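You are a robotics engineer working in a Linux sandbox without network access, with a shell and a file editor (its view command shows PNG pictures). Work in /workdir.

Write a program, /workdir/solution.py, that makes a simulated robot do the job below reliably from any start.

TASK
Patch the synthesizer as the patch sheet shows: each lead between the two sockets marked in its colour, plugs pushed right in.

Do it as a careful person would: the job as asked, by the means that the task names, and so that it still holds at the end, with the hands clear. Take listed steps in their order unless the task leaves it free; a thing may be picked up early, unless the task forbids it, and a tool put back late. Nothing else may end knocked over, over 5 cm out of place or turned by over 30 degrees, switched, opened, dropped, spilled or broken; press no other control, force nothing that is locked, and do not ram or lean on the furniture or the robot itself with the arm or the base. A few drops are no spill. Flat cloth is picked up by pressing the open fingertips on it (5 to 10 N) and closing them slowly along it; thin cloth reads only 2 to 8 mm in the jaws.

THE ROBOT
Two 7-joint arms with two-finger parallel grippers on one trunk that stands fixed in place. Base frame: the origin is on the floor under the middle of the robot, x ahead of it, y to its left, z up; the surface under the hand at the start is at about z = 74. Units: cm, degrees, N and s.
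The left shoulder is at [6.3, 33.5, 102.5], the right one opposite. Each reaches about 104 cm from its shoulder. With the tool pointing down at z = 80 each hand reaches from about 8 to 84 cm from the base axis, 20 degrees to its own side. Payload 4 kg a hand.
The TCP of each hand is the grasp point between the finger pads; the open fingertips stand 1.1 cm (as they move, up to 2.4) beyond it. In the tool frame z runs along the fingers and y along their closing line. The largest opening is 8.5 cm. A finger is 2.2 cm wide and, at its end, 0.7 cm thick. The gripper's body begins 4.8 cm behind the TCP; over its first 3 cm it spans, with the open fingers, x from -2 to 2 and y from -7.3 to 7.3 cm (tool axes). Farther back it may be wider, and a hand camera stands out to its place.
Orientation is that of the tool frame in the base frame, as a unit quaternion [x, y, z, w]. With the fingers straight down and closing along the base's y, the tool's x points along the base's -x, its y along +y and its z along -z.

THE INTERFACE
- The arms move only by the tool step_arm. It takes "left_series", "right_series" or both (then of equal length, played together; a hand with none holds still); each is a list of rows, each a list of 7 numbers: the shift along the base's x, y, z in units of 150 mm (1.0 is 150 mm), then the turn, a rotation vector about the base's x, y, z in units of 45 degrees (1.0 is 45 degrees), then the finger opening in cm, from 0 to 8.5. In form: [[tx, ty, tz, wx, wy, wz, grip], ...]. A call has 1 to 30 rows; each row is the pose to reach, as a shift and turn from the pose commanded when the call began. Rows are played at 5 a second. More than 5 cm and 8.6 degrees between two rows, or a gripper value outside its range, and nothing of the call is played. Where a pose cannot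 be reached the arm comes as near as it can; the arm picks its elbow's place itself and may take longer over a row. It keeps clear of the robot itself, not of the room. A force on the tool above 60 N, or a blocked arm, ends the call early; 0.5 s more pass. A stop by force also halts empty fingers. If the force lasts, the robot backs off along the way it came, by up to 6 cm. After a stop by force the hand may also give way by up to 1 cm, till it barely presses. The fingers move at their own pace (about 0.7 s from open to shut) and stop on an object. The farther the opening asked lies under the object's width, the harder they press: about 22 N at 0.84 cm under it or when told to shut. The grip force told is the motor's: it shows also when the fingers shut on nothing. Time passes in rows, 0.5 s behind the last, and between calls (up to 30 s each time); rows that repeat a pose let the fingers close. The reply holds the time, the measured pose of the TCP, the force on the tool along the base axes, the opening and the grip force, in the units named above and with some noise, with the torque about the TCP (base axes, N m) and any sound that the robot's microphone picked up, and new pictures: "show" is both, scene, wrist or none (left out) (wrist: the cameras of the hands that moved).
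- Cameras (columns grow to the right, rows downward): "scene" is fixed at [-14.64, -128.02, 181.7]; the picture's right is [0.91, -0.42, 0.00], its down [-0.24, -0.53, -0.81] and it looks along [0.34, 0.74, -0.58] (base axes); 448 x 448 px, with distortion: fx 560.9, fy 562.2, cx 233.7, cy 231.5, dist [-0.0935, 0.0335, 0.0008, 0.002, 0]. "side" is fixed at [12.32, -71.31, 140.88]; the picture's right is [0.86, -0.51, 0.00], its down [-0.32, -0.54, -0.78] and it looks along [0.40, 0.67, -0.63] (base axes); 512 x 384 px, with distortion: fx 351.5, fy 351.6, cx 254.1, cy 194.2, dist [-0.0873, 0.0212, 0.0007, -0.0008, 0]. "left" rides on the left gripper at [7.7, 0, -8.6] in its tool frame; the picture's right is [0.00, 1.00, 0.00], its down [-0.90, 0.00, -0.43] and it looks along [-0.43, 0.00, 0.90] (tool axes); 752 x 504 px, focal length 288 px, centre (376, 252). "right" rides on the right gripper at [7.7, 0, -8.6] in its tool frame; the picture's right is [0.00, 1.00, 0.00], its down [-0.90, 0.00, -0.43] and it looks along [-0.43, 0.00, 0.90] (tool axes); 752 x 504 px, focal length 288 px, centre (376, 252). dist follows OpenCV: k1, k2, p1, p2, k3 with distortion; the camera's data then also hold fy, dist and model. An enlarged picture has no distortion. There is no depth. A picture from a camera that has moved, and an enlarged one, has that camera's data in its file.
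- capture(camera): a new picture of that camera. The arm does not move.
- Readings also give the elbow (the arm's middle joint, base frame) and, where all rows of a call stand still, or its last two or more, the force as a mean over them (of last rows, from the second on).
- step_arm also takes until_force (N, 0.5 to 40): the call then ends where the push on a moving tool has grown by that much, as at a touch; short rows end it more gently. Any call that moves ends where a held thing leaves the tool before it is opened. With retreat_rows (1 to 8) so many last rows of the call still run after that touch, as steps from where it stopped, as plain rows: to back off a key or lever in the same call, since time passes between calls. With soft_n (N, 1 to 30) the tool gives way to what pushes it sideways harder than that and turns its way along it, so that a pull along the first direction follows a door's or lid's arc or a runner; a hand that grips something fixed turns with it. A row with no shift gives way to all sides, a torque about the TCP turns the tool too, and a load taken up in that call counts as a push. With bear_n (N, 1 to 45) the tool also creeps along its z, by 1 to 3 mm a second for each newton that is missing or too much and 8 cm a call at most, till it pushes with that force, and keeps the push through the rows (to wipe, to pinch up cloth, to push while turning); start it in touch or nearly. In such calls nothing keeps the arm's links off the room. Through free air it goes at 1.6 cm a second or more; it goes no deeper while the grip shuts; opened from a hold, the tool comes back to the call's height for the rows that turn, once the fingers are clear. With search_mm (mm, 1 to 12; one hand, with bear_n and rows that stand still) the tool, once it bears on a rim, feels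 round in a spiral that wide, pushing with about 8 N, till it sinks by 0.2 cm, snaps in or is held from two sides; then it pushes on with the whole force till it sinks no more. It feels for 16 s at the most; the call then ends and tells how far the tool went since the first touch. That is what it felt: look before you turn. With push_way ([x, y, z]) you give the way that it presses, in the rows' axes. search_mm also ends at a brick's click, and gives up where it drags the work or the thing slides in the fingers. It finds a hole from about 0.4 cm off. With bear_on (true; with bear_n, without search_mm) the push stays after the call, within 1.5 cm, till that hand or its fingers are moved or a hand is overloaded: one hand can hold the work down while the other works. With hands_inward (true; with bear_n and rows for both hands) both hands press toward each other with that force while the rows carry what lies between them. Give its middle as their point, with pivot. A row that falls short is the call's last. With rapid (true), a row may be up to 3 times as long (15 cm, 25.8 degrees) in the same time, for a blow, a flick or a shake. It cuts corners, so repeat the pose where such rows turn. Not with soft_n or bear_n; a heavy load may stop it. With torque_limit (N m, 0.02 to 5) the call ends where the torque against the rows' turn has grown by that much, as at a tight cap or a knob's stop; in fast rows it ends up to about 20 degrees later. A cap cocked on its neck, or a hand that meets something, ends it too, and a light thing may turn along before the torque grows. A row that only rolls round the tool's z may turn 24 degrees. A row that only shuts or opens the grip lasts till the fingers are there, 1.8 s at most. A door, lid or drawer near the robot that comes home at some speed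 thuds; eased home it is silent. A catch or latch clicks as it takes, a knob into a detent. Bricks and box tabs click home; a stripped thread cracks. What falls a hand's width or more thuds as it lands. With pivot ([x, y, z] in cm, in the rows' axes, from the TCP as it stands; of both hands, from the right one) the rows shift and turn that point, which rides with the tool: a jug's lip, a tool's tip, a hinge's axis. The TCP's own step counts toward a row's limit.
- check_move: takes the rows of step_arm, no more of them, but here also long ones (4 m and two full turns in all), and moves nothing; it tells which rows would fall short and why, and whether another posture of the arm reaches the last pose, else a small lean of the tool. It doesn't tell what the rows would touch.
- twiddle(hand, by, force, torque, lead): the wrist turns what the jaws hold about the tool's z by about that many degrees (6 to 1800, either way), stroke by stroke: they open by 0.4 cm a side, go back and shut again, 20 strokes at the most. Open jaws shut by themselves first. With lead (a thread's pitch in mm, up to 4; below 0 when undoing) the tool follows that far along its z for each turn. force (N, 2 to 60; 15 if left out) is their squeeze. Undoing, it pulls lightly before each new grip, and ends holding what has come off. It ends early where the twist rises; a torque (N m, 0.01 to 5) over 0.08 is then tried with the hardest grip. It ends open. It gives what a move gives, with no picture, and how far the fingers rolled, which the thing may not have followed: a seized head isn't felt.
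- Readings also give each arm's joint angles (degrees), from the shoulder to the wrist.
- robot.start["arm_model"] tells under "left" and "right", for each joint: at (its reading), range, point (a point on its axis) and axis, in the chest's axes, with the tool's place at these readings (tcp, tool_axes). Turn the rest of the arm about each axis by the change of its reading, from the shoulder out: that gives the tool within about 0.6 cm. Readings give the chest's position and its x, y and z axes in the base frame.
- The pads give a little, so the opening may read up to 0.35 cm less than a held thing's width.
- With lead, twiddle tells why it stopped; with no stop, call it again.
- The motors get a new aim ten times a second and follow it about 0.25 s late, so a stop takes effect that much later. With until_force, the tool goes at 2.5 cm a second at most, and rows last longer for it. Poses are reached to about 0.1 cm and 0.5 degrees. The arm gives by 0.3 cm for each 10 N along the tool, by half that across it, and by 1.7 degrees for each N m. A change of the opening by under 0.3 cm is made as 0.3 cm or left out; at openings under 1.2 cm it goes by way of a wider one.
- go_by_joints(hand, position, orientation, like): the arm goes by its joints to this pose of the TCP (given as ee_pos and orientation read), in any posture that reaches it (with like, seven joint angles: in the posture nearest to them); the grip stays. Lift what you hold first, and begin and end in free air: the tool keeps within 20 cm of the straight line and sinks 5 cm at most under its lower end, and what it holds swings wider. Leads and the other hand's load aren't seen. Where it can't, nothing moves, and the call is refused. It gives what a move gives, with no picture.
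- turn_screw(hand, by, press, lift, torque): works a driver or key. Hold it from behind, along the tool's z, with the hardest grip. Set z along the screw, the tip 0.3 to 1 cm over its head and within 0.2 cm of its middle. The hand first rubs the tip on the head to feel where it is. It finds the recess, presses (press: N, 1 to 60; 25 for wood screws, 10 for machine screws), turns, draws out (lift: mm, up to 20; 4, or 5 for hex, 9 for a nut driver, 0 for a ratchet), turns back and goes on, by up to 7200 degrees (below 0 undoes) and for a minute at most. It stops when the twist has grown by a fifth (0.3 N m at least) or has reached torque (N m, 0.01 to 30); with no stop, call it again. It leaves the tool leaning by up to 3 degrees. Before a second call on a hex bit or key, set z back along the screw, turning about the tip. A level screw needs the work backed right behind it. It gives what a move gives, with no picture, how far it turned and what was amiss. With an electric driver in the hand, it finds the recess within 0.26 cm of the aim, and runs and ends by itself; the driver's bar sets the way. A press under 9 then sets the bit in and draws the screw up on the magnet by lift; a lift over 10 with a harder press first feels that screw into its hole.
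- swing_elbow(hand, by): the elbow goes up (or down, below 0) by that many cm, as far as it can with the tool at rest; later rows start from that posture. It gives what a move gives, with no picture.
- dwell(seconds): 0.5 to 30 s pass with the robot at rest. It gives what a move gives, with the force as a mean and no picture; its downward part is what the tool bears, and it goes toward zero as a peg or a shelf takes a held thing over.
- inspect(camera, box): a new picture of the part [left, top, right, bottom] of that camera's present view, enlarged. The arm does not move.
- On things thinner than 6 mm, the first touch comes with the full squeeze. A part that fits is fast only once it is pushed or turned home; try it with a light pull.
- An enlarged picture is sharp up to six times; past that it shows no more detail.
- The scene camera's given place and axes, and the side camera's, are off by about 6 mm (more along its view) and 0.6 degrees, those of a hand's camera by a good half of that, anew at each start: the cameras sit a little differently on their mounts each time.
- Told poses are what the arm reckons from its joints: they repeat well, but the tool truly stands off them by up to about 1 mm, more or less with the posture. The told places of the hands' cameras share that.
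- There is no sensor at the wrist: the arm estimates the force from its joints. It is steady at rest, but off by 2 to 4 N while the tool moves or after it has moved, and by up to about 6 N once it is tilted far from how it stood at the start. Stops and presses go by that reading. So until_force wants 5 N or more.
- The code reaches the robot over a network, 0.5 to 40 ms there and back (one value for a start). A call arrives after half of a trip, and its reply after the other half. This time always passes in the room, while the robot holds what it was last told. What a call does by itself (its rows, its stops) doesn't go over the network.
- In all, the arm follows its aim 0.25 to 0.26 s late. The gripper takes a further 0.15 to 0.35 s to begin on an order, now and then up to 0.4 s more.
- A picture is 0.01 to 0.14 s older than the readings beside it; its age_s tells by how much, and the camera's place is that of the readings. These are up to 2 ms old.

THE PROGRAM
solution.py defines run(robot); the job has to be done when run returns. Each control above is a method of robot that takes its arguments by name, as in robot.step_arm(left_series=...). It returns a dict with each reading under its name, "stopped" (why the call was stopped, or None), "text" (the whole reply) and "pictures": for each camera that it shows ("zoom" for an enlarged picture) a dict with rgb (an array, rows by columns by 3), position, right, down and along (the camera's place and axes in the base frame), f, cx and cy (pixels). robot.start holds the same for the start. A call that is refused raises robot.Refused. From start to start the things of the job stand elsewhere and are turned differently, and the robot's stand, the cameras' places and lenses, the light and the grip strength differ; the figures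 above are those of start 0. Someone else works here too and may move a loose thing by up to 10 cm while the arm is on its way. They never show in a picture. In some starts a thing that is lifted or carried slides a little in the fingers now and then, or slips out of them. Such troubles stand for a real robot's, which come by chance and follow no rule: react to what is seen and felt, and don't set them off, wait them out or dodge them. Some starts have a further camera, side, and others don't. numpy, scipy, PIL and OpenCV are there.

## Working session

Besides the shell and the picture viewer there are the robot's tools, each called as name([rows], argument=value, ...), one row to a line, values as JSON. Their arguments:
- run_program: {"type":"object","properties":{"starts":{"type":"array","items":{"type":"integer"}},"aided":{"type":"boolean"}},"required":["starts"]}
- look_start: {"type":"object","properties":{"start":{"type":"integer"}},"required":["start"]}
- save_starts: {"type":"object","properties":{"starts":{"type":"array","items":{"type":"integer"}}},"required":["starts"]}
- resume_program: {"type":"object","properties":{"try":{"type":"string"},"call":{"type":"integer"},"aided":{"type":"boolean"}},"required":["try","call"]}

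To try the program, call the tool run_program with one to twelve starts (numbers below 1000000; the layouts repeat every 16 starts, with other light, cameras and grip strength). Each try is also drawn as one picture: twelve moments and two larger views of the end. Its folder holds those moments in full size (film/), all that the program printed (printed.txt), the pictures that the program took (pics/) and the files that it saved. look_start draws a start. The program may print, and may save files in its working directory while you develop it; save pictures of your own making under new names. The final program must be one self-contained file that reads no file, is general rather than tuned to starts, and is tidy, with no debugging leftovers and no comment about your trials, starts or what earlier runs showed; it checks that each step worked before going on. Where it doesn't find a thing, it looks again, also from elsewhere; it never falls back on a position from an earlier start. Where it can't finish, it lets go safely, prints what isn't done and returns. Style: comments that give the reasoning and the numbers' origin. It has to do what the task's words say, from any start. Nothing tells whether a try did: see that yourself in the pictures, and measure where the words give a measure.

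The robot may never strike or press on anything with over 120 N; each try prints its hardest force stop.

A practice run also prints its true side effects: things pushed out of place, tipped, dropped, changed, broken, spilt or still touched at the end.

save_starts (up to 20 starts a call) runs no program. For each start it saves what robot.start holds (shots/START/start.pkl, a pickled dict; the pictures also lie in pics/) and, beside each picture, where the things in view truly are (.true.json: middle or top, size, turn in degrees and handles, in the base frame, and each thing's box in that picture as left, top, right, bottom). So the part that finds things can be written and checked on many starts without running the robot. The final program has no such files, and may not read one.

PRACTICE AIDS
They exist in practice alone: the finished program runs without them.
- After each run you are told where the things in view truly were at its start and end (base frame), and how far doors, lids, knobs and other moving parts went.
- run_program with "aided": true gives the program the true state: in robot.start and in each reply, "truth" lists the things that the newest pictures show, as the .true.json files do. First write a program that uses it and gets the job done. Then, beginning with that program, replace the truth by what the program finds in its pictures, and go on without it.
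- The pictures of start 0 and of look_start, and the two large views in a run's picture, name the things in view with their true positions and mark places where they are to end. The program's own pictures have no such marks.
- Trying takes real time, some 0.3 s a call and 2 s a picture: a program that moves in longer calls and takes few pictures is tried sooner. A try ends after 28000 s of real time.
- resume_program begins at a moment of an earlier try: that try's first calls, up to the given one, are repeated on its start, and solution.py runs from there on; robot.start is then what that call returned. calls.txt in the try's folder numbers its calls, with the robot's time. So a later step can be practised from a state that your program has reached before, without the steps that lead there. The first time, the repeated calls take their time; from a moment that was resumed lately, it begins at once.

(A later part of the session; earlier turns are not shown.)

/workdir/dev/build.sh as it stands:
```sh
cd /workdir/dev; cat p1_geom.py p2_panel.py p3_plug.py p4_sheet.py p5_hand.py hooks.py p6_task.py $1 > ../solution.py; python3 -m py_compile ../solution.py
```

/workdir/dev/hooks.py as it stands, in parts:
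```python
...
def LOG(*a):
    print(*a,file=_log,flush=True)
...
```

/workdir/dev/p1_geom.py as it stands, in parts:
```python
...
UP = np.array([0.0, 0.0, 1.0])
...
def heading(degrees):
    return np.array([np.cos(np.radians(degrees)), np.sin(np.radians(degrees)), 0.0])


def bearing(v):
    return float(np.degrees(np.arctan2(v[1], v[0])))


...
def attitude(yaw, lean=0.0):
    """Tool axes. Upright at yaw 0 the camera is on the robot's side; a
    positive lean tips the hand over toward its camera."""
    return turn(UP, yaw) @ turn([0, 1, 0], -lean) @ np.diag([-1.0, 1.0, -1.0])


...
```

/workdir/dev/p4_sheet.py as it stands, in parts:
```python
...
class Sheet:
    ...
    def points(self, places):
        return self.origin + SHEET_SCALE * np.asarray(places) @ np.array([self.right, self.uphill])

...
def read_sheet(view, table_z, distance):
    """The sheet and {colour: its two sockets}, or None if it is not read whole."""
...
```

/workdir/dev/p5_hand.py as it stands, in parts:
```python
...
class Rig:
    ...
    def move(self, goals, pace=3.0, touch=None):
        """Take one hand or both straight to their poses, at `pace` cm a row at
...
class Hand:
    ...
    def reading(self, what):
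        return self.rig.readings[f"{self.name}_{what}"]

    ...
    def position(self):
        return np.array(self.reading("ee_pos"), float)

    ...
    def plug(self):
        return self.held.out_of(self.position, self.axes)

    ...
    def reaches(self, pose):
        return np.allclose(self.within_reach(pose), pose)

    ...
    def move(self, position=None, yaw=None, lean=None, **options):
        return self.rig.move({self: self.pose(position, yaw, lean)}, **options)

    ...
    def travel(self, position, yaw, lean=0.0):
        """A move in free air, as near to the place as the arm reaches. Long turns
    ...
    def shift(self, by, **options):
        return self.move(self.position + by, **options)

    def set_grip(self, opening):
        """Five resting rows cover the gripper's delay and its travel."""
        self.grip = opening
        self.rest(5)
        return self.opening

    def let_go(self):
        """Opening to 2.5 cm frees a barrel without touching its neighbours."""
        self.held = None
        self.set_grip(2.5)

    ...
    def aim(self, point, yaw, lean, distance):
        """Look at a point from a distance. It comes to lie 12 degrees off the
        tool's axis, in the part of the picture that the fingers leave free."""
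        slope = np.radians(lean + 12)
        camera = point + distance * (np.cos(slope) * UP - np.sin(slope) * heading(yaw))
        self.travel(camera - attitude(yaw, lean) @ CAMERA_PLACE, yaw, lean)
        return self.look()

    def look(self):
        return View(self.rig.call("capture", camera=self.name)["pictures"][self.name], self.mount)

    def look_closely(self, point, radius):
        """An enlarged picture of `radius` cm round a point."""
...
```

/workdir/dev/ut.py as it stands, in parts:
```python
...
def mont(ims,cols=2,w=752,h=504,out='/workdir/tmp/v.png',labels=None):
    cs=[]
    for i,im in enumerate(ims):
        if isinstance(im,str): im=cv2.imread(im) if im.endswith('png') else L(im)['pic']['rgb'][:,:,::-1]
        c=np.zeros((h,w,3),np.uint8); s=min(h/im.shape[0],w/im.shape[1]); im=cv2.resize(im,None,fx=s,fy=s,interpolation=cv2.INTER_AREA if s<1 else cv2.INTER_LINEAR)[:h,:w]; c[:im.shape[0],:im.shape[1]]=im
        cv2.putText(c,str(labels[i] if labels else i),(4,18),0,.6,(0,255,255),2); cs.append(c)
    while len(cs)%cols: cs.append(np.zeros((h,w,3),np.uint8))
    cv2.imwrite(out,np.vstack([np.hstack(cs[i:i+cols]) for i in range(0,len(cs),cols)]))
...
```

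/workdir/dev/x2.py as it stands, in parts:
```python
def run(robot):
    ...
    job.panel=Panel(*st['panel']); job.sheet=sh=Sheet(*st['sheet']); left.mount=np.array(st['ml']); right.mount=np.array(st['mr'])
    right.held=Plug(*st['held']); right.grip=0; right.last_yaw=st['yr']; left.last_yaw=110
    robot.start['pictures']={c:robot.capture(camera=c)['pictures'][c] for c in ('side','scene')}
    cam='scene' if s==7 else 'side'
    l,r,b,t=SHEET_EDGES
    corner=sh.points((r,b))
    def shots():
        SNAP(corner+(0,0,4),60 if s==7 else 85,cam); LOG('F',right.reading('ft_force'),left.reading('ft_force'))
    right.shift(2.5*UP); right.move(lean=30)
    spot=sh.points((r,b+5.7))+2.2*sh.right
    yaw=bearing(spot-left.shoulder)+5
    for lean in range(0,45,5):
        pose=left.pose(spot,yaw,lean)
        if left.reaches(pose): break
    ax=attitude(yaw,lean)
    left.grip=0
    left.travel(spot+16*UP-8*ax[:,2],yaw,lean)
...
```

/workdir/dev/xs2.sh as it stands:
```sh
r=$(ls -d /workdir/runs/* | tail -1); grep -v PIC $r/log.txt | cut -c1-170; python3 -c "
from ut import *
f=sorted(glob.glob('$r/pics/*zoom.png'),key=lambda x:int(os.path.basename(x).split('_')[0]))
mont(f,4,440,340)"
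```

View /workdir/tmp/v.png

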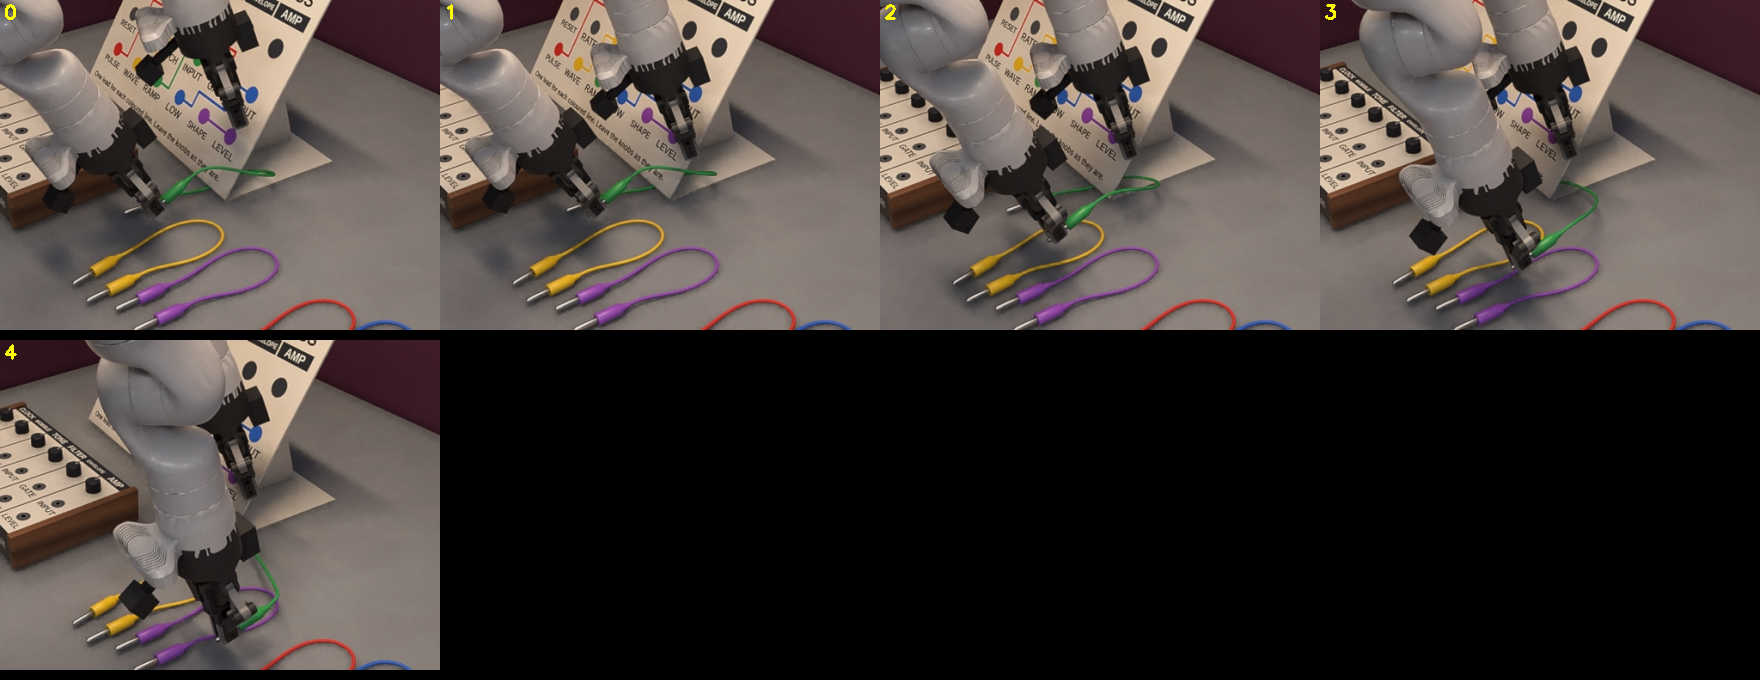

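```bash
cd /workdir/dev; python3 - <<'E'
s=open('x2.py').read()
a=s.index("    right.shift(2.5*UP)"); b=s.index("\nSTATES=")
s=s[:a]+'''    plug=right.plug
    right.set_grip(3.0); right.shift(2.5*UP); right.shift(-4.2*plug.axis); right.shift(-2.5*UP,pace=0.5); right.set_grip(0)
    right.shift(2.5*UP)
    way=heading(bearing(sh.right)-20)
    right.move(right.position+5*way,lean=20)
    left.aim(sh.points((15,5)),max(bearing(sh.back),-10),30,45)
    rd=read_sheet(left.look(),74,45)
    if rd: LOG('corner',corner,rd[0].points((r,b))); sh=rd[0]; corner=sh.points((r,b))
    spot=sh.points((r,b+5.7))+2.6*sh.right
    yaw=bearing(spot-left.shoulder)+5
    for lean in range(0,45,5):
        pose=left.pose(spot,yaw,lean)
        if left.reaches(pose): break
    ax=attitude(yaw,lean)
    left.grip=0
    left.travel(spot+16*UP-8*ax[:,2],yaw,lean)
    left.move(spot-7*ax[:,2],touch=8)
    left.look_closely(spot,12)
    left.move(spot,pace=0.6,touch=8)
    shots(); left.look_closely(spot,9)
    goal=corner+38*way+5*UP
    p0=right.position
    for k in range(1,9):
        ok=right.move(p0+(goal-p0)*k/8,lean=20-2.5*k,pace=0.4,touch=14)
        if k>2: shots(); left.look_closely(spot,9)
        if not ok: break
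'''+s[b:]
open('x2.py','w').write(s)
E
sh build.sh x2.py
```

```text
(no output)
```

resume_program(try="021_start11", call=49)

```text
start 11: the program ran to its end; ended at 157 s after 34 calls; force stops 0; side effects: green lead a is still touched; patch sheet is still touched; picture: runs/025_start11/film.png
truly, at the start (base frame, cm): red patch lead middle [60.8, -34.8, 74.3]; red plug middle [49.5, -35.7, 74.7], turned -97.0 degrees; red plug middle [50.0, -31.8, 74.7], turned 83.0 degrees; yellow patch lead middle [58.7, -15.0, 74.3]; yellow plug middle [47.6, -17.0, 74.7], turned -90.0 degrees; yellow plug middle [47.6, -13.0, 74.7], turned 90.0 degrees; green patch lead middle [71.1, -10.5, 74.5]; green plug middle [60.0, -10.4, 74.7], turned -96.0 degrees; green plug middle [60.4, -6.5, 74.7], turned 84.0 degrees; blue patch lead middle [63.7, -41.6, 74.4]; blue plug middle [52.6, -43.4, 74.7], turned -90.0 degrees; blue plug middle [52.6, -39.4, 74.7], turned 90.0 degrees; purple patch lead middle [60.5, -22.9, 74.3]; purple plug middle [49.3, -24.2, 74.7], turned -94.0 degrees; purple plug middle [49.5, -20.2, 74.7], turned 87.0 degrees; synthesizer amp knob middle [58.2, 3.7, 80.0], turned to 135.0 degrees (shut 0.0, open 270.0)
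truly, at the end (base frame, cm): red patch lead middle [60.8, -34.8, 74.3]; red plug middle [49.5, -35.7, 74.7], turned -97.0 degrees; red plug middle [50.0, -31.8, 74.7], turned 83.0 degrees; yellow patch lead middle [58.7, -14.7, 74.3]; yellow plug middle [47.6, -17.0, 74.7], turned -90.0 degrees; yellow plug middle [47.6, -13.0, 74.7], turned 92.0 degrees; green patch lead middle [62.9, -22.4, 76.5]; green plug middle [53.0, -35.4, 77.7], turned -23.0 degrees; green plug middle [57.8, -9.7, 74.8], turned -112.0 degrees; blue patch lead middle [63.7, -41.6, 74.4]; blue plug middle [52.6, -43.4, 74.7], turned -90.0 degrees; blue plug middle [52.6, -39.4, 74.7], turned 90.0 degrees; purple patch lead middle [60.5, -22.9, 74.3]; purple plug middle [49.3, -24.2, 74.7], turned -94.0 degrees; purple plug middle [49.5, -20.2, 74.7], turned 87.0 degrees; patch sheet middle [75.5, 6.6, 87.8], turned -85.0 degrees
truly, parts that move: synthesizer amp knob turns from 0 (shut) to 270 (open) degrees: 135 at the start, 135 to 135 on the way, 135 at the end
```

```bash
cd /workdir/dev; sh xs2.sh | cut -c1-150
```

```text
#1 t=103 step_ r set_grip>rest p=[ 57.7  -10.09  76.71] y=-7 l=0 F=[0.7, 0.4, 0.6] w=3.0 g=0.1 q=19 52 -10 80 10 49 142 
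#2 t=104 step_ r shift>glide p=[ 57.74 -10.08  79.13] y=-7 l=0 F=[-0.2, -1.0, -1.6] w=3.0 g=0.0 q=18 50 -10 79 10 52 142 
#3 t=105 step_ r shift>glide p=[ 61.88 -10.57  79.19] y=-7 l=0 F=[1.1, 0.4, -0.7] w=3.0 g=0.2 q=16 54 -11 69 10 57 145 
#4 t=108 step_ r shift>glide p=[ 61.86 -10.53  76.67] y=-7 l=0 F=[0.1, -0.4, -0.1] w=3.0 g=0.1 q=17 56 -11 70 11 55 144 
#5 t=110 step_ r set_grip>rest p=[ 61.9  -10.58  76.76] y=-7 l=0 F=[-0.2, -0.7, 2.0] w=1.4 g=29.2 q=17 56 -11 70 11 55 144 
#6 t=110 step_ r shift>glide p=[ 61.89 -10.52  79.15] y=-7 l=0 F=[1.4, -0.4, -2.3] w=1.4 g=29.8 q=16 55 -11 69 11 57 145 
#7 t=112 step_ r glide p=[ 59.7  -15.06  79.18] y=-6 l=20 F=[1.3, -0.7, -0.5] w=1.4 g=29.2 q=23 43 -1 100 28 22 125 
#8 t=115 step_ l travel>glide p=[ 54.18  19.43 115.13] y=52 l=-0 F=[2.6, -0.2, -2.0] w=8.52 g=0.1 q=13 27 -5 52 2 101 111 
#9 t=118 step_ l travel>glide p=[ 57.48  10.71 115.02] y=-6 l=-0 F=[0.8, -0.4, -0.8] w=8.52 g=0.1 q=19 40 -16 30 10 111 159 
#10 t=120 step_ l travel>glide p=[ 59.32   9.84 116.58] y=-6 l=30 F=[2.6, -1.5, -4.5] w=8.52 g=0.0 q=19 18 -15 72 19 65 150 
corner [69.79 -9.63 75.21] [ 69.26 -10.34  75.21]
#13 t=123 step_ l travel>glide p=[ 67.42  -9.94 103.19] y=-30 l=20 F=[2.1, 1.3, -1.6] w=0.0 g=24.6 q=31 53 -19 31 19 77 169 
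#14 t=130 step_ l glide p=[ 70.37 -12.05  87.68] y=-30 l=20 F=[0.8, -2.0, -1.9] w=0.0 g=24.4 q=30 63 -18 39 21 60 167 
#16 t=134 step_ l glide p=[ 72.37 -13.3   81.28] y=-30 l=20 F=[3.1, 0.4, -1.9] w=0.0 g=24.5 q=31 71 -18 32 21 59 168 
F [1.9, -0.6, -0.7] [3.1, 0.4, -1.9]
#19 t=138 step_ r glide p=[ 58.78 -18.71  79.3 ] y=-7 l=18 F=[1.5, -0.3, -0.4] w=1.4 g=29.8 q=17 41 -4 103 29 22 129 
#20 t=142 step_ r glide p=[ 57.9  -22.41  79.44] y=-6 l=15 F=[0.4, 0.2, 0.3] w=1.4 g=29.4 q=8 40 -9 104 28 25 135 
#21 t=145 step_ r glide p=[ 57.03 -26.09  79.49] y=-6 l=13 F=[1.8, 0.2, -1.3] w=1.4 g=29.4 q=2 40 -12 105 27 26 140 
F [1.8, 0.2, -1.3] [2.7, 0.4, -1.8]
#24 t=149 step_ r glide p=[ 56.21 -29.53  79.75] y=-6 l=10 F=[4.6, 4.6, -1.5] w=1.4 g=29.8 q=-6 40 -16 104 26 29 146 
F [4.6, 4.6, -1.5] [0.6, -4.0, -1.7]
#27 t=153 step_ r glide p=[ 55.54 -32.56  79.87] y=-5 l=8 F=[8.7, 14.0, -4.4] w=1.4 g=29.6 q=-14 41 -20 104 25 32 153 
F [8.7, 14.0, -4.4] [-4.4, -13.8, -1.8]
#30 t=157 step_ r glide p=[ 54.73 -35.58  79.94] y=-5 l=6 F=[3.3, 4.9, -0.2] w=1.4 g=29.7 q=-18 41 -21 103 23 35 158 stopped in row 16 (right hand): f
F [3.3, 4.9, -0.2] [0.1, -4.6, -2.1]
```

View /workdir/tmp/v.png

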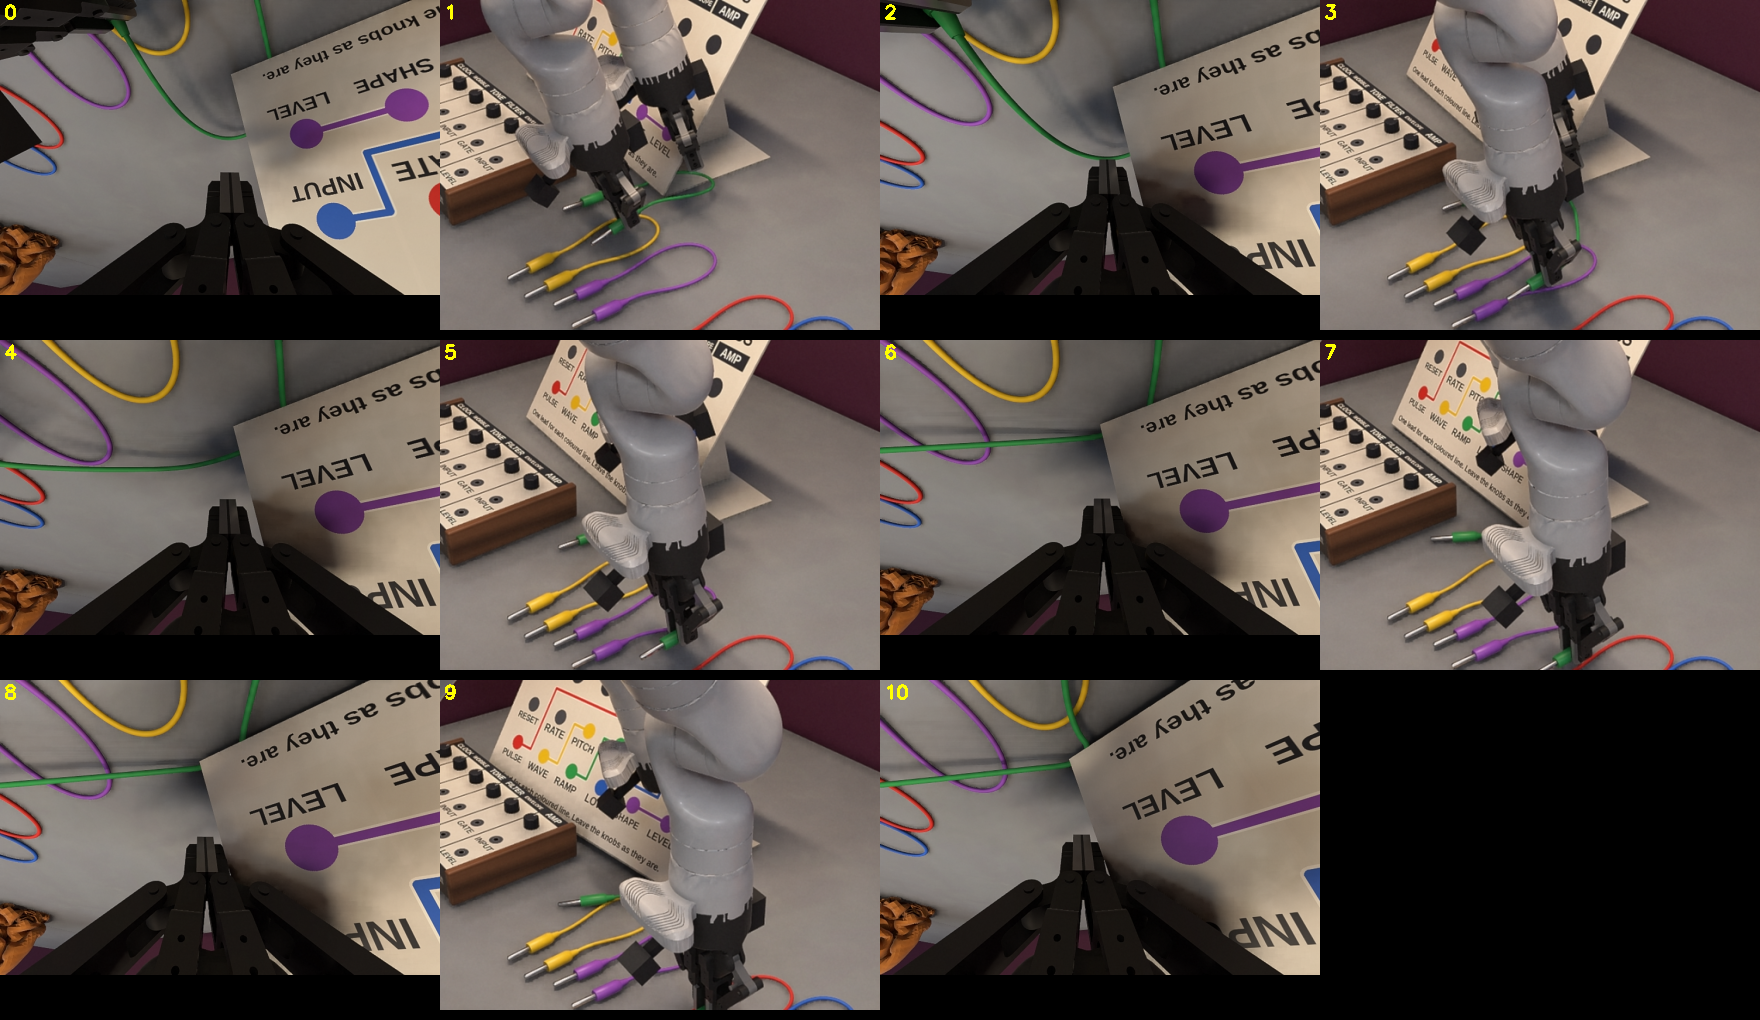

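```bash
cd /workdir/dev; python3 - <<'E'
s=open('x2.py').read()
a=s.index("    spot=sh.points((r,b+5.7))"); b=s.index("\nSTATES=")
s=s[:a]+'''    tip=sh.points((r,b+0.5))+2.2*sh.right+0.6*sh.back; tip[2]=75.5
    yaw=bearing(tip-left.shoulder)+10
    for lean in range(0,45,5):
        ax=attitude(yaw,lean); spot=tip-2.4*ax[:,2]
        pose=left.pose(spot,yaw,lean)
        if left.reaches(pose): break
    left.grip=0
    left.travel(spot+16*UP-8*ax[:,2],yaw,lean)
    left.move(spot-7*ax[:,2],touch=8)
    left.move(spot,pace=0.6,touch=8)
    shots(); left.look_closely(spot,7)
    way=heading(bearing(sh.right)+12)
    right.move(corner*(1,1,0)+(0,0,77.5)+19*way-2*sh.back,yaw=right.yaw+25,lean=8,touch=10)
    shots()
    for k in range(14):
        ok=right.shift(1.0*way,pace=0.25,touch=25)
        if k>3 and k%2 or not ok: left.look_closely(spot,7); LOG('F',right.reading('ft_force'),left.reading('ft_force'))
        if not ok: break
    shots()
'''+s[b:]
open('x2.py','w').write(s)
E
sh build.sh x2.py
```

```text
(no output)
```

resume_program(try="021_start11", call=49)

```text
start 11: the program ran to its end; ended at 168 s after 42 calls; force stops 0; side effects: green lead a is still touched; picture: runs/026_start11/film.png
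truly, at the start (base frame, cm): red patch lead middle [60.8, -34.8, 74.3]; red plug middle [49.5, -35.7, 74.7], turned -97.0 degrees; red plug middle [50.0, -31.8, 74.7], turned 83.0 degrees; yellow patch lead middle [58.7, -15.0, 74.3]; yellow plug middle [47.6, -17.0, 74.7], turned -90.0 degrees; yellow plug middle [47.6, -13.0, 74.7], turned 90.0 degrees; green patch lead middle [71.1, -10.5, 74.5]; green plug middle [60.0, -10.4, 74.7], turned -96.0 degrees; green plug middle [60.4, -6.5, 74.7], turned 84.0 degrees; blue patch lead middle [63.7, -41.6, 74.4]; blue plug middle [52.6, -43.4, 74.7], turned -90.0 degrees; blue plug middle [52.6, -39.4, 74.7], turned 90.0 degrees; purple patch lead middle [60.5, -22.9, 74.3]; purple plug middle [49.3, -24.2, 74.7], turned -94.0 degrees; purple plug middle [49.5, -20.2, 74.7], turned 87.0 degrees; synthesizer amp knob middle [58.2, 3.7, 80.0], turned to 135.0 degrees (shut 0.0, open 270.0)
truly, at the end (base frame, cm): red patch lead middle [60.8, -34.8, 74.3]; red plug middle [49.5, -35.7, 74.7], turned -97.0 degrees; red plug middle [50.0, -31.7, 74.7], turned 83.0 degrees; yellow patch lead middle [58.7, -14.6, 74.3]; yellow plug middle [47.6, -17.0, 74.7], turned -90.0 degrees; yellow plug middle [47.6, -13.0, 74.7], turned 92.0 degrees; green patch lead middle [73.5, -27.3, 75.0]; green plug middle [69.1, -43.5, 75.3], turned 0.0 degrees; green plug middle [66.9, -10.4, 74.7], turned -142.0 degrees; blue patch lead middle [63.7, -41.6, 74.4]; blue plug middle [52.6, -43.4, 74.7], turned -90.0 degrees; blue plug middle [52.6, -39.4, 74.7], turned 90.0 degrees; purple patch lead middle [60.5, -22.9, 74.3]; purple plug middle [49.3, -24.2, 74.7], turned -94.0 degrees; purple plug middle [49.5, -20.2, 74.7], turned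 87.0 degrees; patch sheet middle [81.6, 0.4, 87.3], turned -87.0 degrees
truly, parts that move: synthesizer amp knob turns from 0 (shut) to 270 (open) degrees: 135 at the start, 135 to 135 on the way, 135 at the end
```

```bash
cd /workdir/dev; sh xs2.sh | tail -n +12 | cut -c1-150
```

```text
#13 t=124 step_ l travel>glide p=[ 65.35  -9.81 100.29] y=-26 l=15 F=[1.5, 0.2, -4.4] w=0.0 g=24.6 q=32 55 -19 31 20 81 164 
#14 t=130 step_ l glide p=[ 67.84 -11.58  84.54] y=-26 l=15 F=[2.6, 0.4, -0.5] w=0.0 g=24.1 q=32 64 -17 39 20 64 162 
#15 t=135 step_ l glide p=[ 69.35 -12.36  77.94] y=-26 l=15 F=[3.1, 0.0, -1.3] w=0.0 g=24.3 q=32 72 -16 35 20 60 162 
F [0.2, -1.8, -1.3] [3.1, 0.0, -1.3]
#18 t=142 step_ r glide p=[ 69.27 -29.1   77.54] y=19 l=8 F=[0.3, 0.9, -0.1] w=1.4 g=29.9 q=-15 60 -37 72 39 52 172 
#19 t=143 swing r glide>mind_elbow p=[ 69.26 -29.07  77.51] y=19 l=8 F=[0.5, 0.1, 0.2] w=1.4 g=29.4 q=-14 60 -35 72 37 51 173 right hand out of reach,
F [0.5, 0.1, 0.2] [1.0, 0.4, -1.9]
#21 t=145 step_ r shift>glide p=[ 69.37 -30.02  77.52] y=19 l=8 F=[1.2, 0.1, 0.0] w=1.4 g=29.4 q=-17 61 -40 72 42 53 171 
#22 t=147 step_ r shift>glide p=[ 69.45 -31.01  77.52] y=19 l=8 F=[1.3, 0.0, -0.3] w=1.4 g=29.9 q=-18 61 -40 72 42 53 172 
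#23 t=149 step_ r shift>glide p=[ 69.55 -32.01  77.52] y=19 l=8 F=[2.0, 0.9, -0.5] w=1.4 g=29.9 q=-19 62 -41 71 42 53 173 
#24 t=150 step_ r shift>glide p=[ 69.67 -33.    77.54] y=19 l=8 F=[1.0, 1.4, -0.2] w=1.4 g=30.0 q=-20 62 -41 71 42 53 174 
#25 t=152 step_ r shift>glide p=[ 69.77 -33.95  77.5 ] y=19 l=8 F=[0.9, 0.8, -1.1] w=1.4 g=30.2 q=-21 62 -41 71 42 54 175 
#26 t=154 step_ r shift>glide p=[ 69.88 -35.01  77.54] y=19 l=8 F=[1.6, 1.8, -0.2] w=1.4 g=30.3 q=-24 64 -45 70 46 56 174 
F [1.6, 1.8, -0.2] [1.0, 0.4, -1.9]
#28 t=156 step_ r shift>glide p=[ 69.93 -35.96  77.55] y=19 l=8 F=[1.9, 1.6, 0.1] w=1.4 g=29.5 q=-24 64 -45 70 46 56 175 
#29 t=157 step_ r shift>glide p=[ 70.17 -36.98  77.56] y=19 l=8 F=[0.5, 1.1, -0.5] w=1.4 g=30.2 q=-25 64 -46 69 46 56 176 
F [0.5, 1.1, -0.5] [1.2, 0.3, -1.8]
#31 t=159 step_ r shift>glide p=[ 70.23 -37.95  77.57] y=19 l=8 F=[0.6, 1.9, -0.6] w=1.4 g=29.5 q=-27 65 -48 68 49 58 176 
#32 t=161 step_ r shift>glide p=[ 70.23 -38.98  77.5 ] y=19 l=8 F=[1.3, 1.5, -0.9] w=1.4 g=29.6 q=-28 66 -51 68 52 59 175 
F [1.3, 1.5, -0.9] [1.0, 0.3, -1.9]
#34 t=163 step_ r shift>glide p=[ 70.36 -39.96  77.52] y=18 l=8 F=[1.6, 0.9, -0.5] w=1.4 g=30.2 q=-30 68 -54 67 54 61 175 
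#35 t=164 step_ r shift>glide p=[ 70.46 -40.9   77.52] y=18 l=8 F=[1.6, 1.5, -0.9] w=1.4 g=29.7 q=-32 70 -58 66 58 64 175 
F [1.6, 1.5, -0.9] [1.0, 0.3, -2.0]
#37 t=166 step_ r shift>glide p=[ 70.54 -41.88  77.54] y=18 l=8 F=[1.8, 1.5, -1.1] w=1.4 g=29.4 q=-33 71 -61 66 61 66 175 
#38 t=168 step_ r shift>glide p=[ 70.71 -42.98  77.58] y=18 l=8 F=[1.1, 1.3, -0.5] w=1.4 g=29.6 q=-35 73 -64 65 63 67 176 
F [1.1, 1.3, -0.5] [1.0, 0.3, -2.0]
F [1.1, 1.3, -0.5] [1.0, 0.3, -2.0]
```

View /workdir/tmp/v.png

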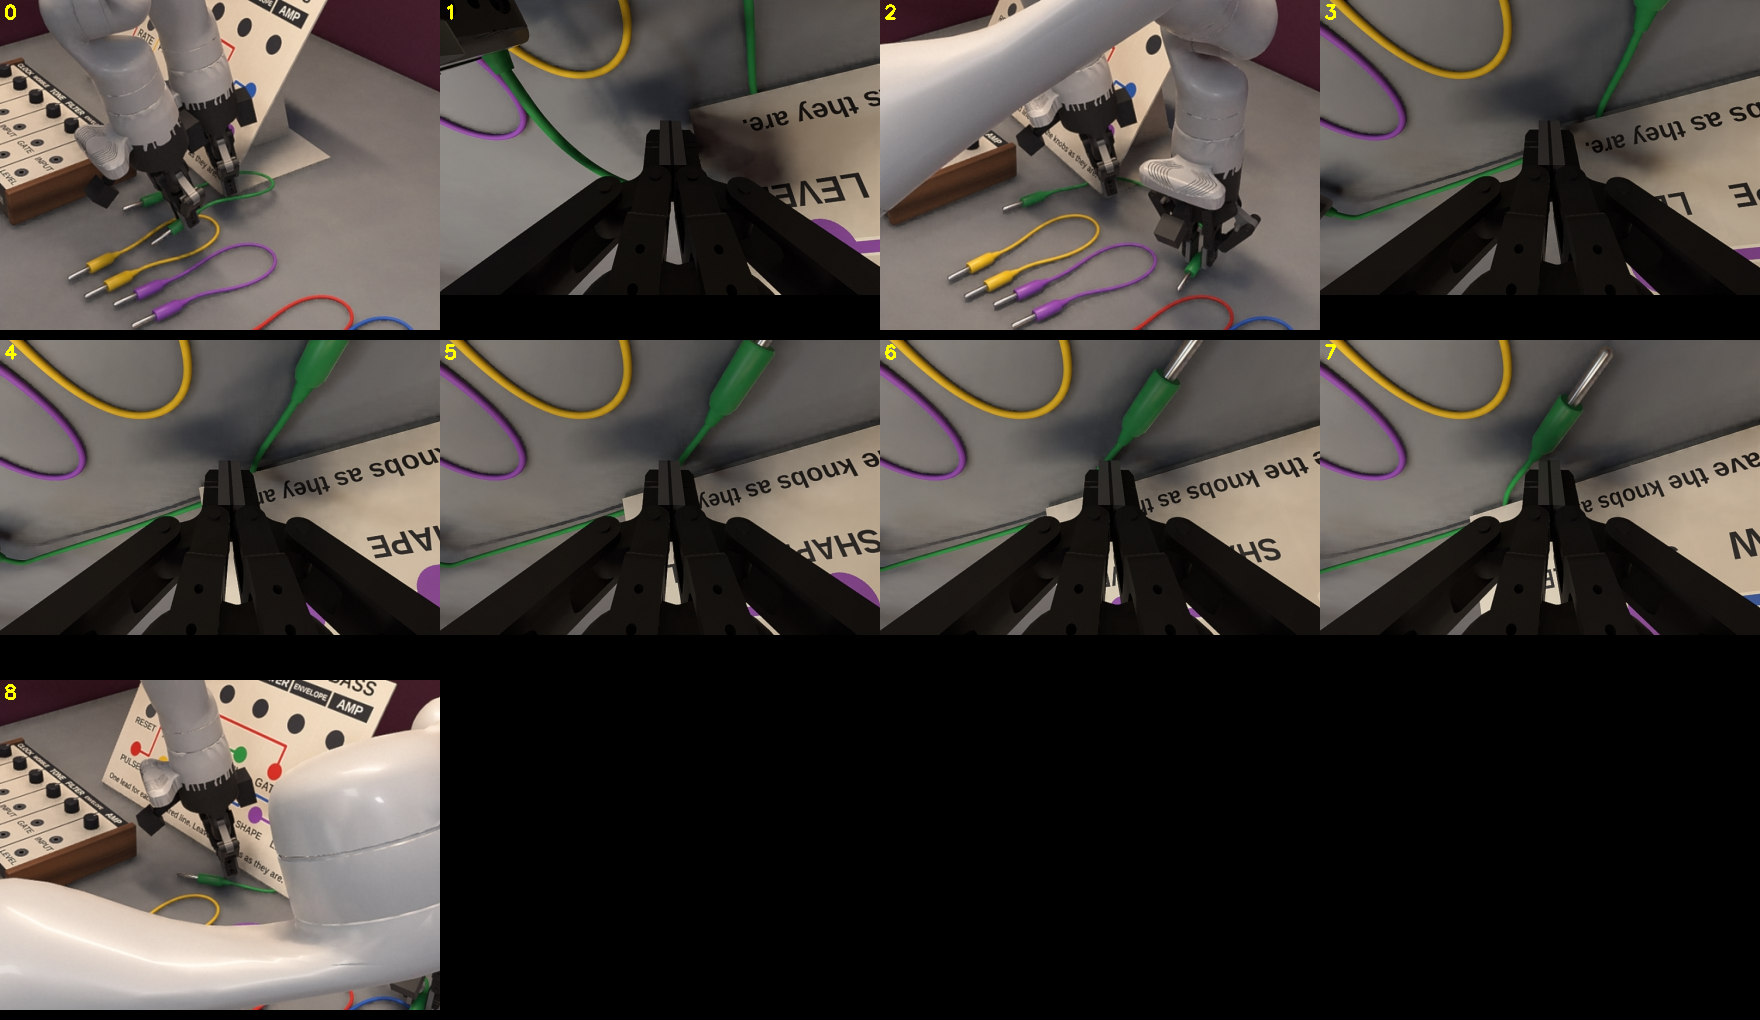

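```bash
cd /workdir/dev; python3 - <<'E'
s=open('x2.py').read()
a=s.index("    plug=right.plug"); b=s.index("\nSTATES=")
s=s[:a]+'''    right.let_go(); right.shift(10*UP); right.grip=8.5
    c=corner+(-0.5,1.5,-1) if s==11 else corner+(0.5,6,-1)
    for yaw,lean,d in ((80,50,20),(115,45,20),(40,40,20)) if s==11 else ((80,50,24),(110,45,24),(40,35,22)):
        right.travel(right.position*(1,1,0)+(0,0,100),yaw,0)
        try:
            right.aim(c,yaw,lean,d); right.look_closely(c,5)
        except Trouble as t: LOG(t)
'''+s[b:]
open('x3.py','w').write(s)
E
sh build.sh x3.py
```

```text
(no output)
```

resume_program(try="021_start11", call=49)

```text
start 11: the program ran to its end; ended at 136 s after 20 calls; force stops 0; side effects: none; picture: runs/027_start11/film.png
truly, at the start (base frame, cm): red patch lead middle [60.8, -34.8, 74.3]; red plug middle [49.5, -35.7, 74.7], turned -97.0 degrees; red plug middle [50.0, -31.8, 74.7], turned 83.0 degrees; yellow patch lead middle [58.7, -15.0, 74.3]; yellow plug middle [47.6, -17.0, 74.7], turned -90.0 degrees; yellow plug middle [47.6, -13.0, 74.7], turned 90.0 degrees; green patch lead middle [71.1, -10.5, 74.5]; green plug middle [60.0, -10.4, 74.7], turned -96.0 degrees; green plug middle [60.4, -6.5, 74.7], turned 84.0 degrees; blue patch lead middle [63.7, -41.6, 74.4]; blue plug middle [52.6, -43.4, 74.7], turned -90.0 degrees; blue plug middle [52.6, -39.4, 74.7], turned 90.0 degrees; purple patch lead middle [60.5, -22.9, 74.3]; purple plug middle [49.3, -24.2, 74.7], turned -94.0 degrees; purple plug middle [49.5, -20.2, 74.7], turned 87.0 degrees; synthesizer amp knob middle [58.2, 3.7, 80.0], turned to 135.0 degrees (shut 0.0, open 270.0)
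truly, at the end (base frame, cm): red patch lead middle [60.8, -34.8, 74.3]; red plug middle [49.5, -35.7, 74.7], turned -97.0 degrees; red plug middle [50.0, -31.8, 74.7], turned 83.0 degrees; yellow patch lead middle [58.7, -15.0, 74.3]; yellow plug middle [47.6, -17.0, 74.7], turned -90.0 degrees; yellow plug middle [47.5, -13.0, 74.7], turned 89.0 degrees; green patch lead middle [71.1, -10.5, 74.5]; green plug middle [60.0, -10.4, 74.7], turned -97.0 degrees; green plug middle [60.4, -6.5, 74.7], turned 84.0 degrees; blue patch lead middle [63.7, -41.6, 74.4]; blue plug middle [52.6, -43.4, 74.7], turned -90.0 degrees; blue plug middle [52.6, -39.4, 74.7], turned 90.0 degrees; purple patch lead middle [60.5, -22.9, 74.3]; purple plug middle [49.3, -24.2, 74.7], turned -94.0 degrees; purple plug middle [49.5, -20.2, 74.7], turned 87.0 degrees; synthesizer amp knob middle [58.2, 3.7, 80.0], turned to 135.0 degrees (shut 0.0, open 270.0)
truly, parts that move: synthesizer amp knob turns from 0 (shut) to 270 (open) degrees: 135 at the start, 135 to 135 on the way, 135 at the end
```

resume_program(try="021_start7", call=53)

```text
start 7: the program ran to its end; ended at 172 s after 26 calls; force stops 0; side effects: none; picture: runs/028_start7/film.png
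truly, at the start (base frame, cm): red patch lead middle [48.8, -18.4, 74.3]; red plug middle [37.7, -20.5, 74.7], turned -90.0 degrees; red plug middle [37.7, -16.5, 74.7], turned 91.0 degrees; yellow patch lead middle [43.7, 0.0, 74.3]; yellow plug middle [32.6, -2.0, 74.7], turned -90.0 degrees; yellow plug middle [32.6, 2.0, 74.7], turned 90.0 degrees; green patch lead middle [53.9, 12.3, 74.4]; green plug middle [43.2, 8.1, 74.7], turned -79.0 degrees; green plug middle [42.5, 12.0, 74.7], turned 101.0 degrees; blue patch lead middle [49.2, -25.7, 74.3]; blue plug middle [38.1, -27.5, 74.7], turned -91.0 degrees; blue plug middle [38.1, -23.6, 74.7], turned 89.0 degrees; purple patch lead middle [45.2, -7.4, 74.3]; purple plug middle [34.1, -9.5, 74.7], turned -90.0 degrees; purple plug middle [34.1, -5.5, 74.7], turned 91.0 degrees; synthesizer envelope knob middle [46.2, 26.4, 80.0], turned to 135.0 degrees (shut 0.0, open 270.0)
truly, at the end (base frame, cm): red patch lead middle [48.8, -18.4, 74.3]; red plug middle [37.7, -20.5, 74.7], turned -90.0 degrees; red plug middle [37.7, -16.5, 74.7], turned 91.0 degrees; yellow patch lead middle [43.7, 0.0, 74.3]; yellow plug middle [32.6, -2.0, 74.7], turned -90.0 degrees; yellow plug middle [32.6, 2.0, 74.7], turned 90.0 degrees; green patch lead middle [55.7, 11.6, 74.4]; green plug middle [45.0, 8.5, 74.7], turned -86.0 degrees; green plug middle [44.0, 12.4, 74.7], turned 94.0 degrees; blue patch lead middle [49.2, -25.7, 74.3]; blue plug middle [38.1, -27.5, 74.7], turned -91.0 degrees; blue plug middle [38.1, -23.6, 74.7], turned 89.0 degrees; purple patch lead middle [45.2, -7.4, 74.3]; purple plug middle [34.1, -9.5, 74.7], turned -90.0 degrees; purple plug middle [34.1, -5.5, 74.7], turned 91.0 degrees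; synthesizer amp knob middle [45.3, 21.1, 80.0], turned to 135.0 degrees (shut 0.0, open 270.0)
truly, parts that move: synthesizer envelope knob turns from 0 (shut) to 270 (open) degrees: 135 at the start, 135 to 135 on the way, 135 at the end; synthesizer amp knob turns from 0 (shut) to 270 (open) degrees: 135 at the start, 135 to 135 on the way, 135 at the end; synthesizer filter knob turns from 0 (shut) to 270 (open) degrees: 135 at the start, 135 to 135 on the way, 135 at the end; synthesizer tone knob turns from 0 (shut) to 270 (open) degrees: 135 at the start, 135 to 135 on the way, 135 at the end; synthesizer clock knob turns from 0 (shut) to 270 (open) degrees: 135 at the start, 135 to 135 on the way, 135 at the end
```

```bash
cd /workdir/dev; python3 - <<'E'
from ut import *
f=[]
for r in sorted(glob.glob('/workdir/runs/*'))[-2:]:
    f+=sorted(glob.glob(r+'/pics/*zoom.png'),key=lambda x:int(os.path.basename(x).split('_')[0]))
mont(f,3,620,470)
E
```

```text
(no output)
```

View /workdir/tmp/v.png

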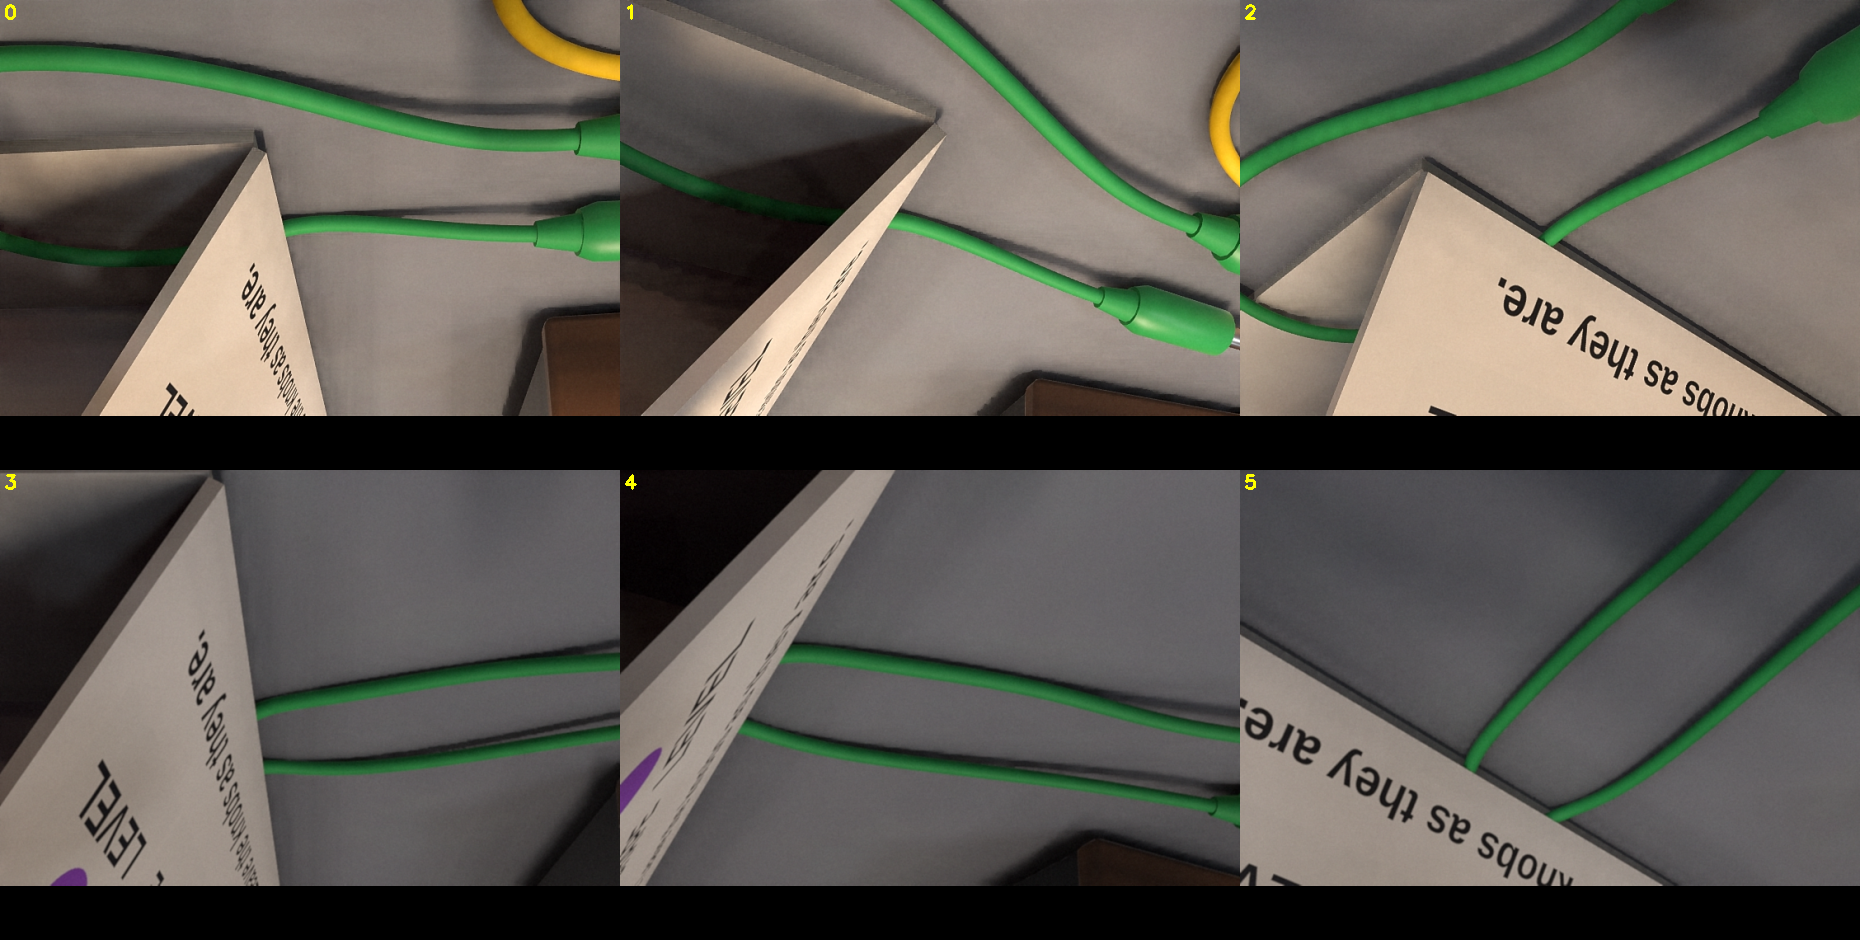

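```bash
cd /workdir/dev; python3 - <<'E'
s=open('x2.py').read()
a=s.index("    plug=right.plug"); b=s.index("\nSTATES=")
s=s[:a]+'''    z=right.position[2]
    right.set_grip(2.2); right.shift(3*UP); right.move([58.06,-6.25,z+3] if s==11 else [40.2,11.55,z+3]); right.shift(-3*UP,pace=0.5); right.set_grip(0)
    right.shift(2.5*UP); right.move(lean=28)
    left.aim(sh.points((15,5)),max(bearing(sh.back),-10),30,45)
    rd=read_sheet(left.look(),74,45)
    if rd: LOG('corner',corner,rd[0].points((r,b))); sh=rd[0]; corner=sh.points((r,b))
    spot=sh.points((r,b+4.7))+2.6*sh.right
    yaw=bearing(spot-left.shoulder)+5
    for lean in range(0,45,5):
        pose=left.pose(spot,yaw,lean)
        if left.reaches(pose): break
    ax=attitude(yaw,lean)
    left.grip=0
    left.travel(spot+16*UP-8*ax[:,2],yaw,lean)
    left.move(spot-7*ax[:,2],touch=8)
    left.move(spot,pace=0.6,touch=8)
    shots(); left.look_closely(corner,8)
    way=heading(bearing(sh.right)-45)
    goal=corner+39*way+5*UP
    p0=right.position; y0=right.yaw
    for k in range(1,9):
        ok=right.move(p0+(goal-p0)*k/8,lean=max(5,28-4*k),yaw=y0+min(25,8*k),pace=0.4,touch=14)
        LOG('F',right.reading('ft_force'),left.reading('ft_force')); left.look_closely(corner,8)
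        if not ok: break
    shots()
'''+s[b:]
open('x2.py','w').write(s)
E
sh build.sh x2.py
```

```text
(no output)
```

resume_program(try="021_start11", call=49)

```text
start 11: the program crashed; ended at 145 s after 24 calls; force stops 0; side effects: none; picture: runs/029_start11/film.png
truly, at the start (base frame, cm): red patch lead middle [60.8, -34.8, 74.3]; red plug middle [49.5, -35.7, 74.7], turned -97.0 degrees; red plug middle [50.0, -31.8, 74.7], turned 83.0 degrees; yellow patch lead middle [58.7, -15.0, 74.3]; yellow plug middle [47.6, -17.0, 74.7], turned -90.0 degrees; yellow plug middle [47.6, -13.0, 74.7], turned 90.0 degrees; green patch lead middle [71.1, -10.5, 74.5]; green plug middle [60.0, -10.4, 74.7], turned -96.0 degrees; green plug middle [60.4, -6.5, 74.7], turned 84.0 degrees; blue patch lead middle [63.7, -41.6, 74.4]; blue plug middle [52.6, -43.4, 74.7], turned -90.0 degrees; blue plug middle [52.6, -39.4, 74.7], turned 90.0 degrees; purple patch lead middle [60.5, -22.9, 74.3]; purple plug middle [49.3, -24.2, 74.7], turned -94.0 degrees; purple plug middle [49.5, -20.2, 74.7], turned 87.0 degrees; synthesizer amp knob middle [58.2, 3.7, 80.0], turned to 135.0 degrees (shut 0.0, open 270.0)
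truly, at the end (base frame, cm): red patch lead middle [60.8, -34.8, 74.3]; red plug middle [49.5, -35.7, 74.7], turned -97.0 degrees; red plug middle [50.0, -31.8, 74.7], turned 83.0 degrees; yellow patch lead middle [58.7, -14.9, 74.3]; yellow plug middle [47.6, -17.0, 74.7], turned -90.0 degrees; yellow plug middle [47.6, -13.0, 74.7], turned 91.0 degrees; green patch lead middle [66.4, -9.3, 74.6]; green plug middle [55.8, -10.4, 74.7], turned -91.0 degrees; green plug middle [56.5, -13.1, 74.8], turned 100.0 degrees; blue patch lead middle [63.7, -41.6, 74.4]; blue plug middle [52.6, -43.4, 74.7], turned -90.0 degrees; blue plug middle [52.6, -39.4, 74.7], turned 90.0 degrees; purple patch lead middle [60.5, -22.9, 74.3]; purple plug middle [49.3, -24.2, 74.7], turned -94.0 degrees; purple plug middle [49.5, -20.2, 74.7], turned 87.0 degrees; synthesizer amp knob middle [58.2, 3.7, 80.0], turned to 135.0 degrees (shut 0.0, open 270.0)
truly, parts that move: synthesizer amp knob turns from 0 (shut) to 270 (open) degrees: 135 at the start, 135 to 135 on the way, 135 at the end
Traceback (most recent call last):
  File "solution.py", line 1659, in run
    ok=right.move(p0+(goal-p0)*k/8,lean=max(5,28-4*k),yaw=y0+min(25,8*k),pace=0.4,touch=14)
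  File "solution.py", line 802, in move
    return self.rig.move({self: self.pose(position, yaw, lean)}, **options)
           ~~~~~~~~~~~~~^^^^^^^^^^^^^^^^^^^^^^^^^^^^^^^^^^^^^^^^^^^^^^^^^^^
  File "solution.py", line 683, in move
    outcome = self.glide(goals, pace, touch)
  File "solution.py", line 704, in glide
    raise Trouble(f"a move was stopped: {reply['stopped']}")
<run_path>.Trouble: a move was stopped: stopped in row 17 (right hand): the held thing left the tool; the commanded pose is now the measured one
```

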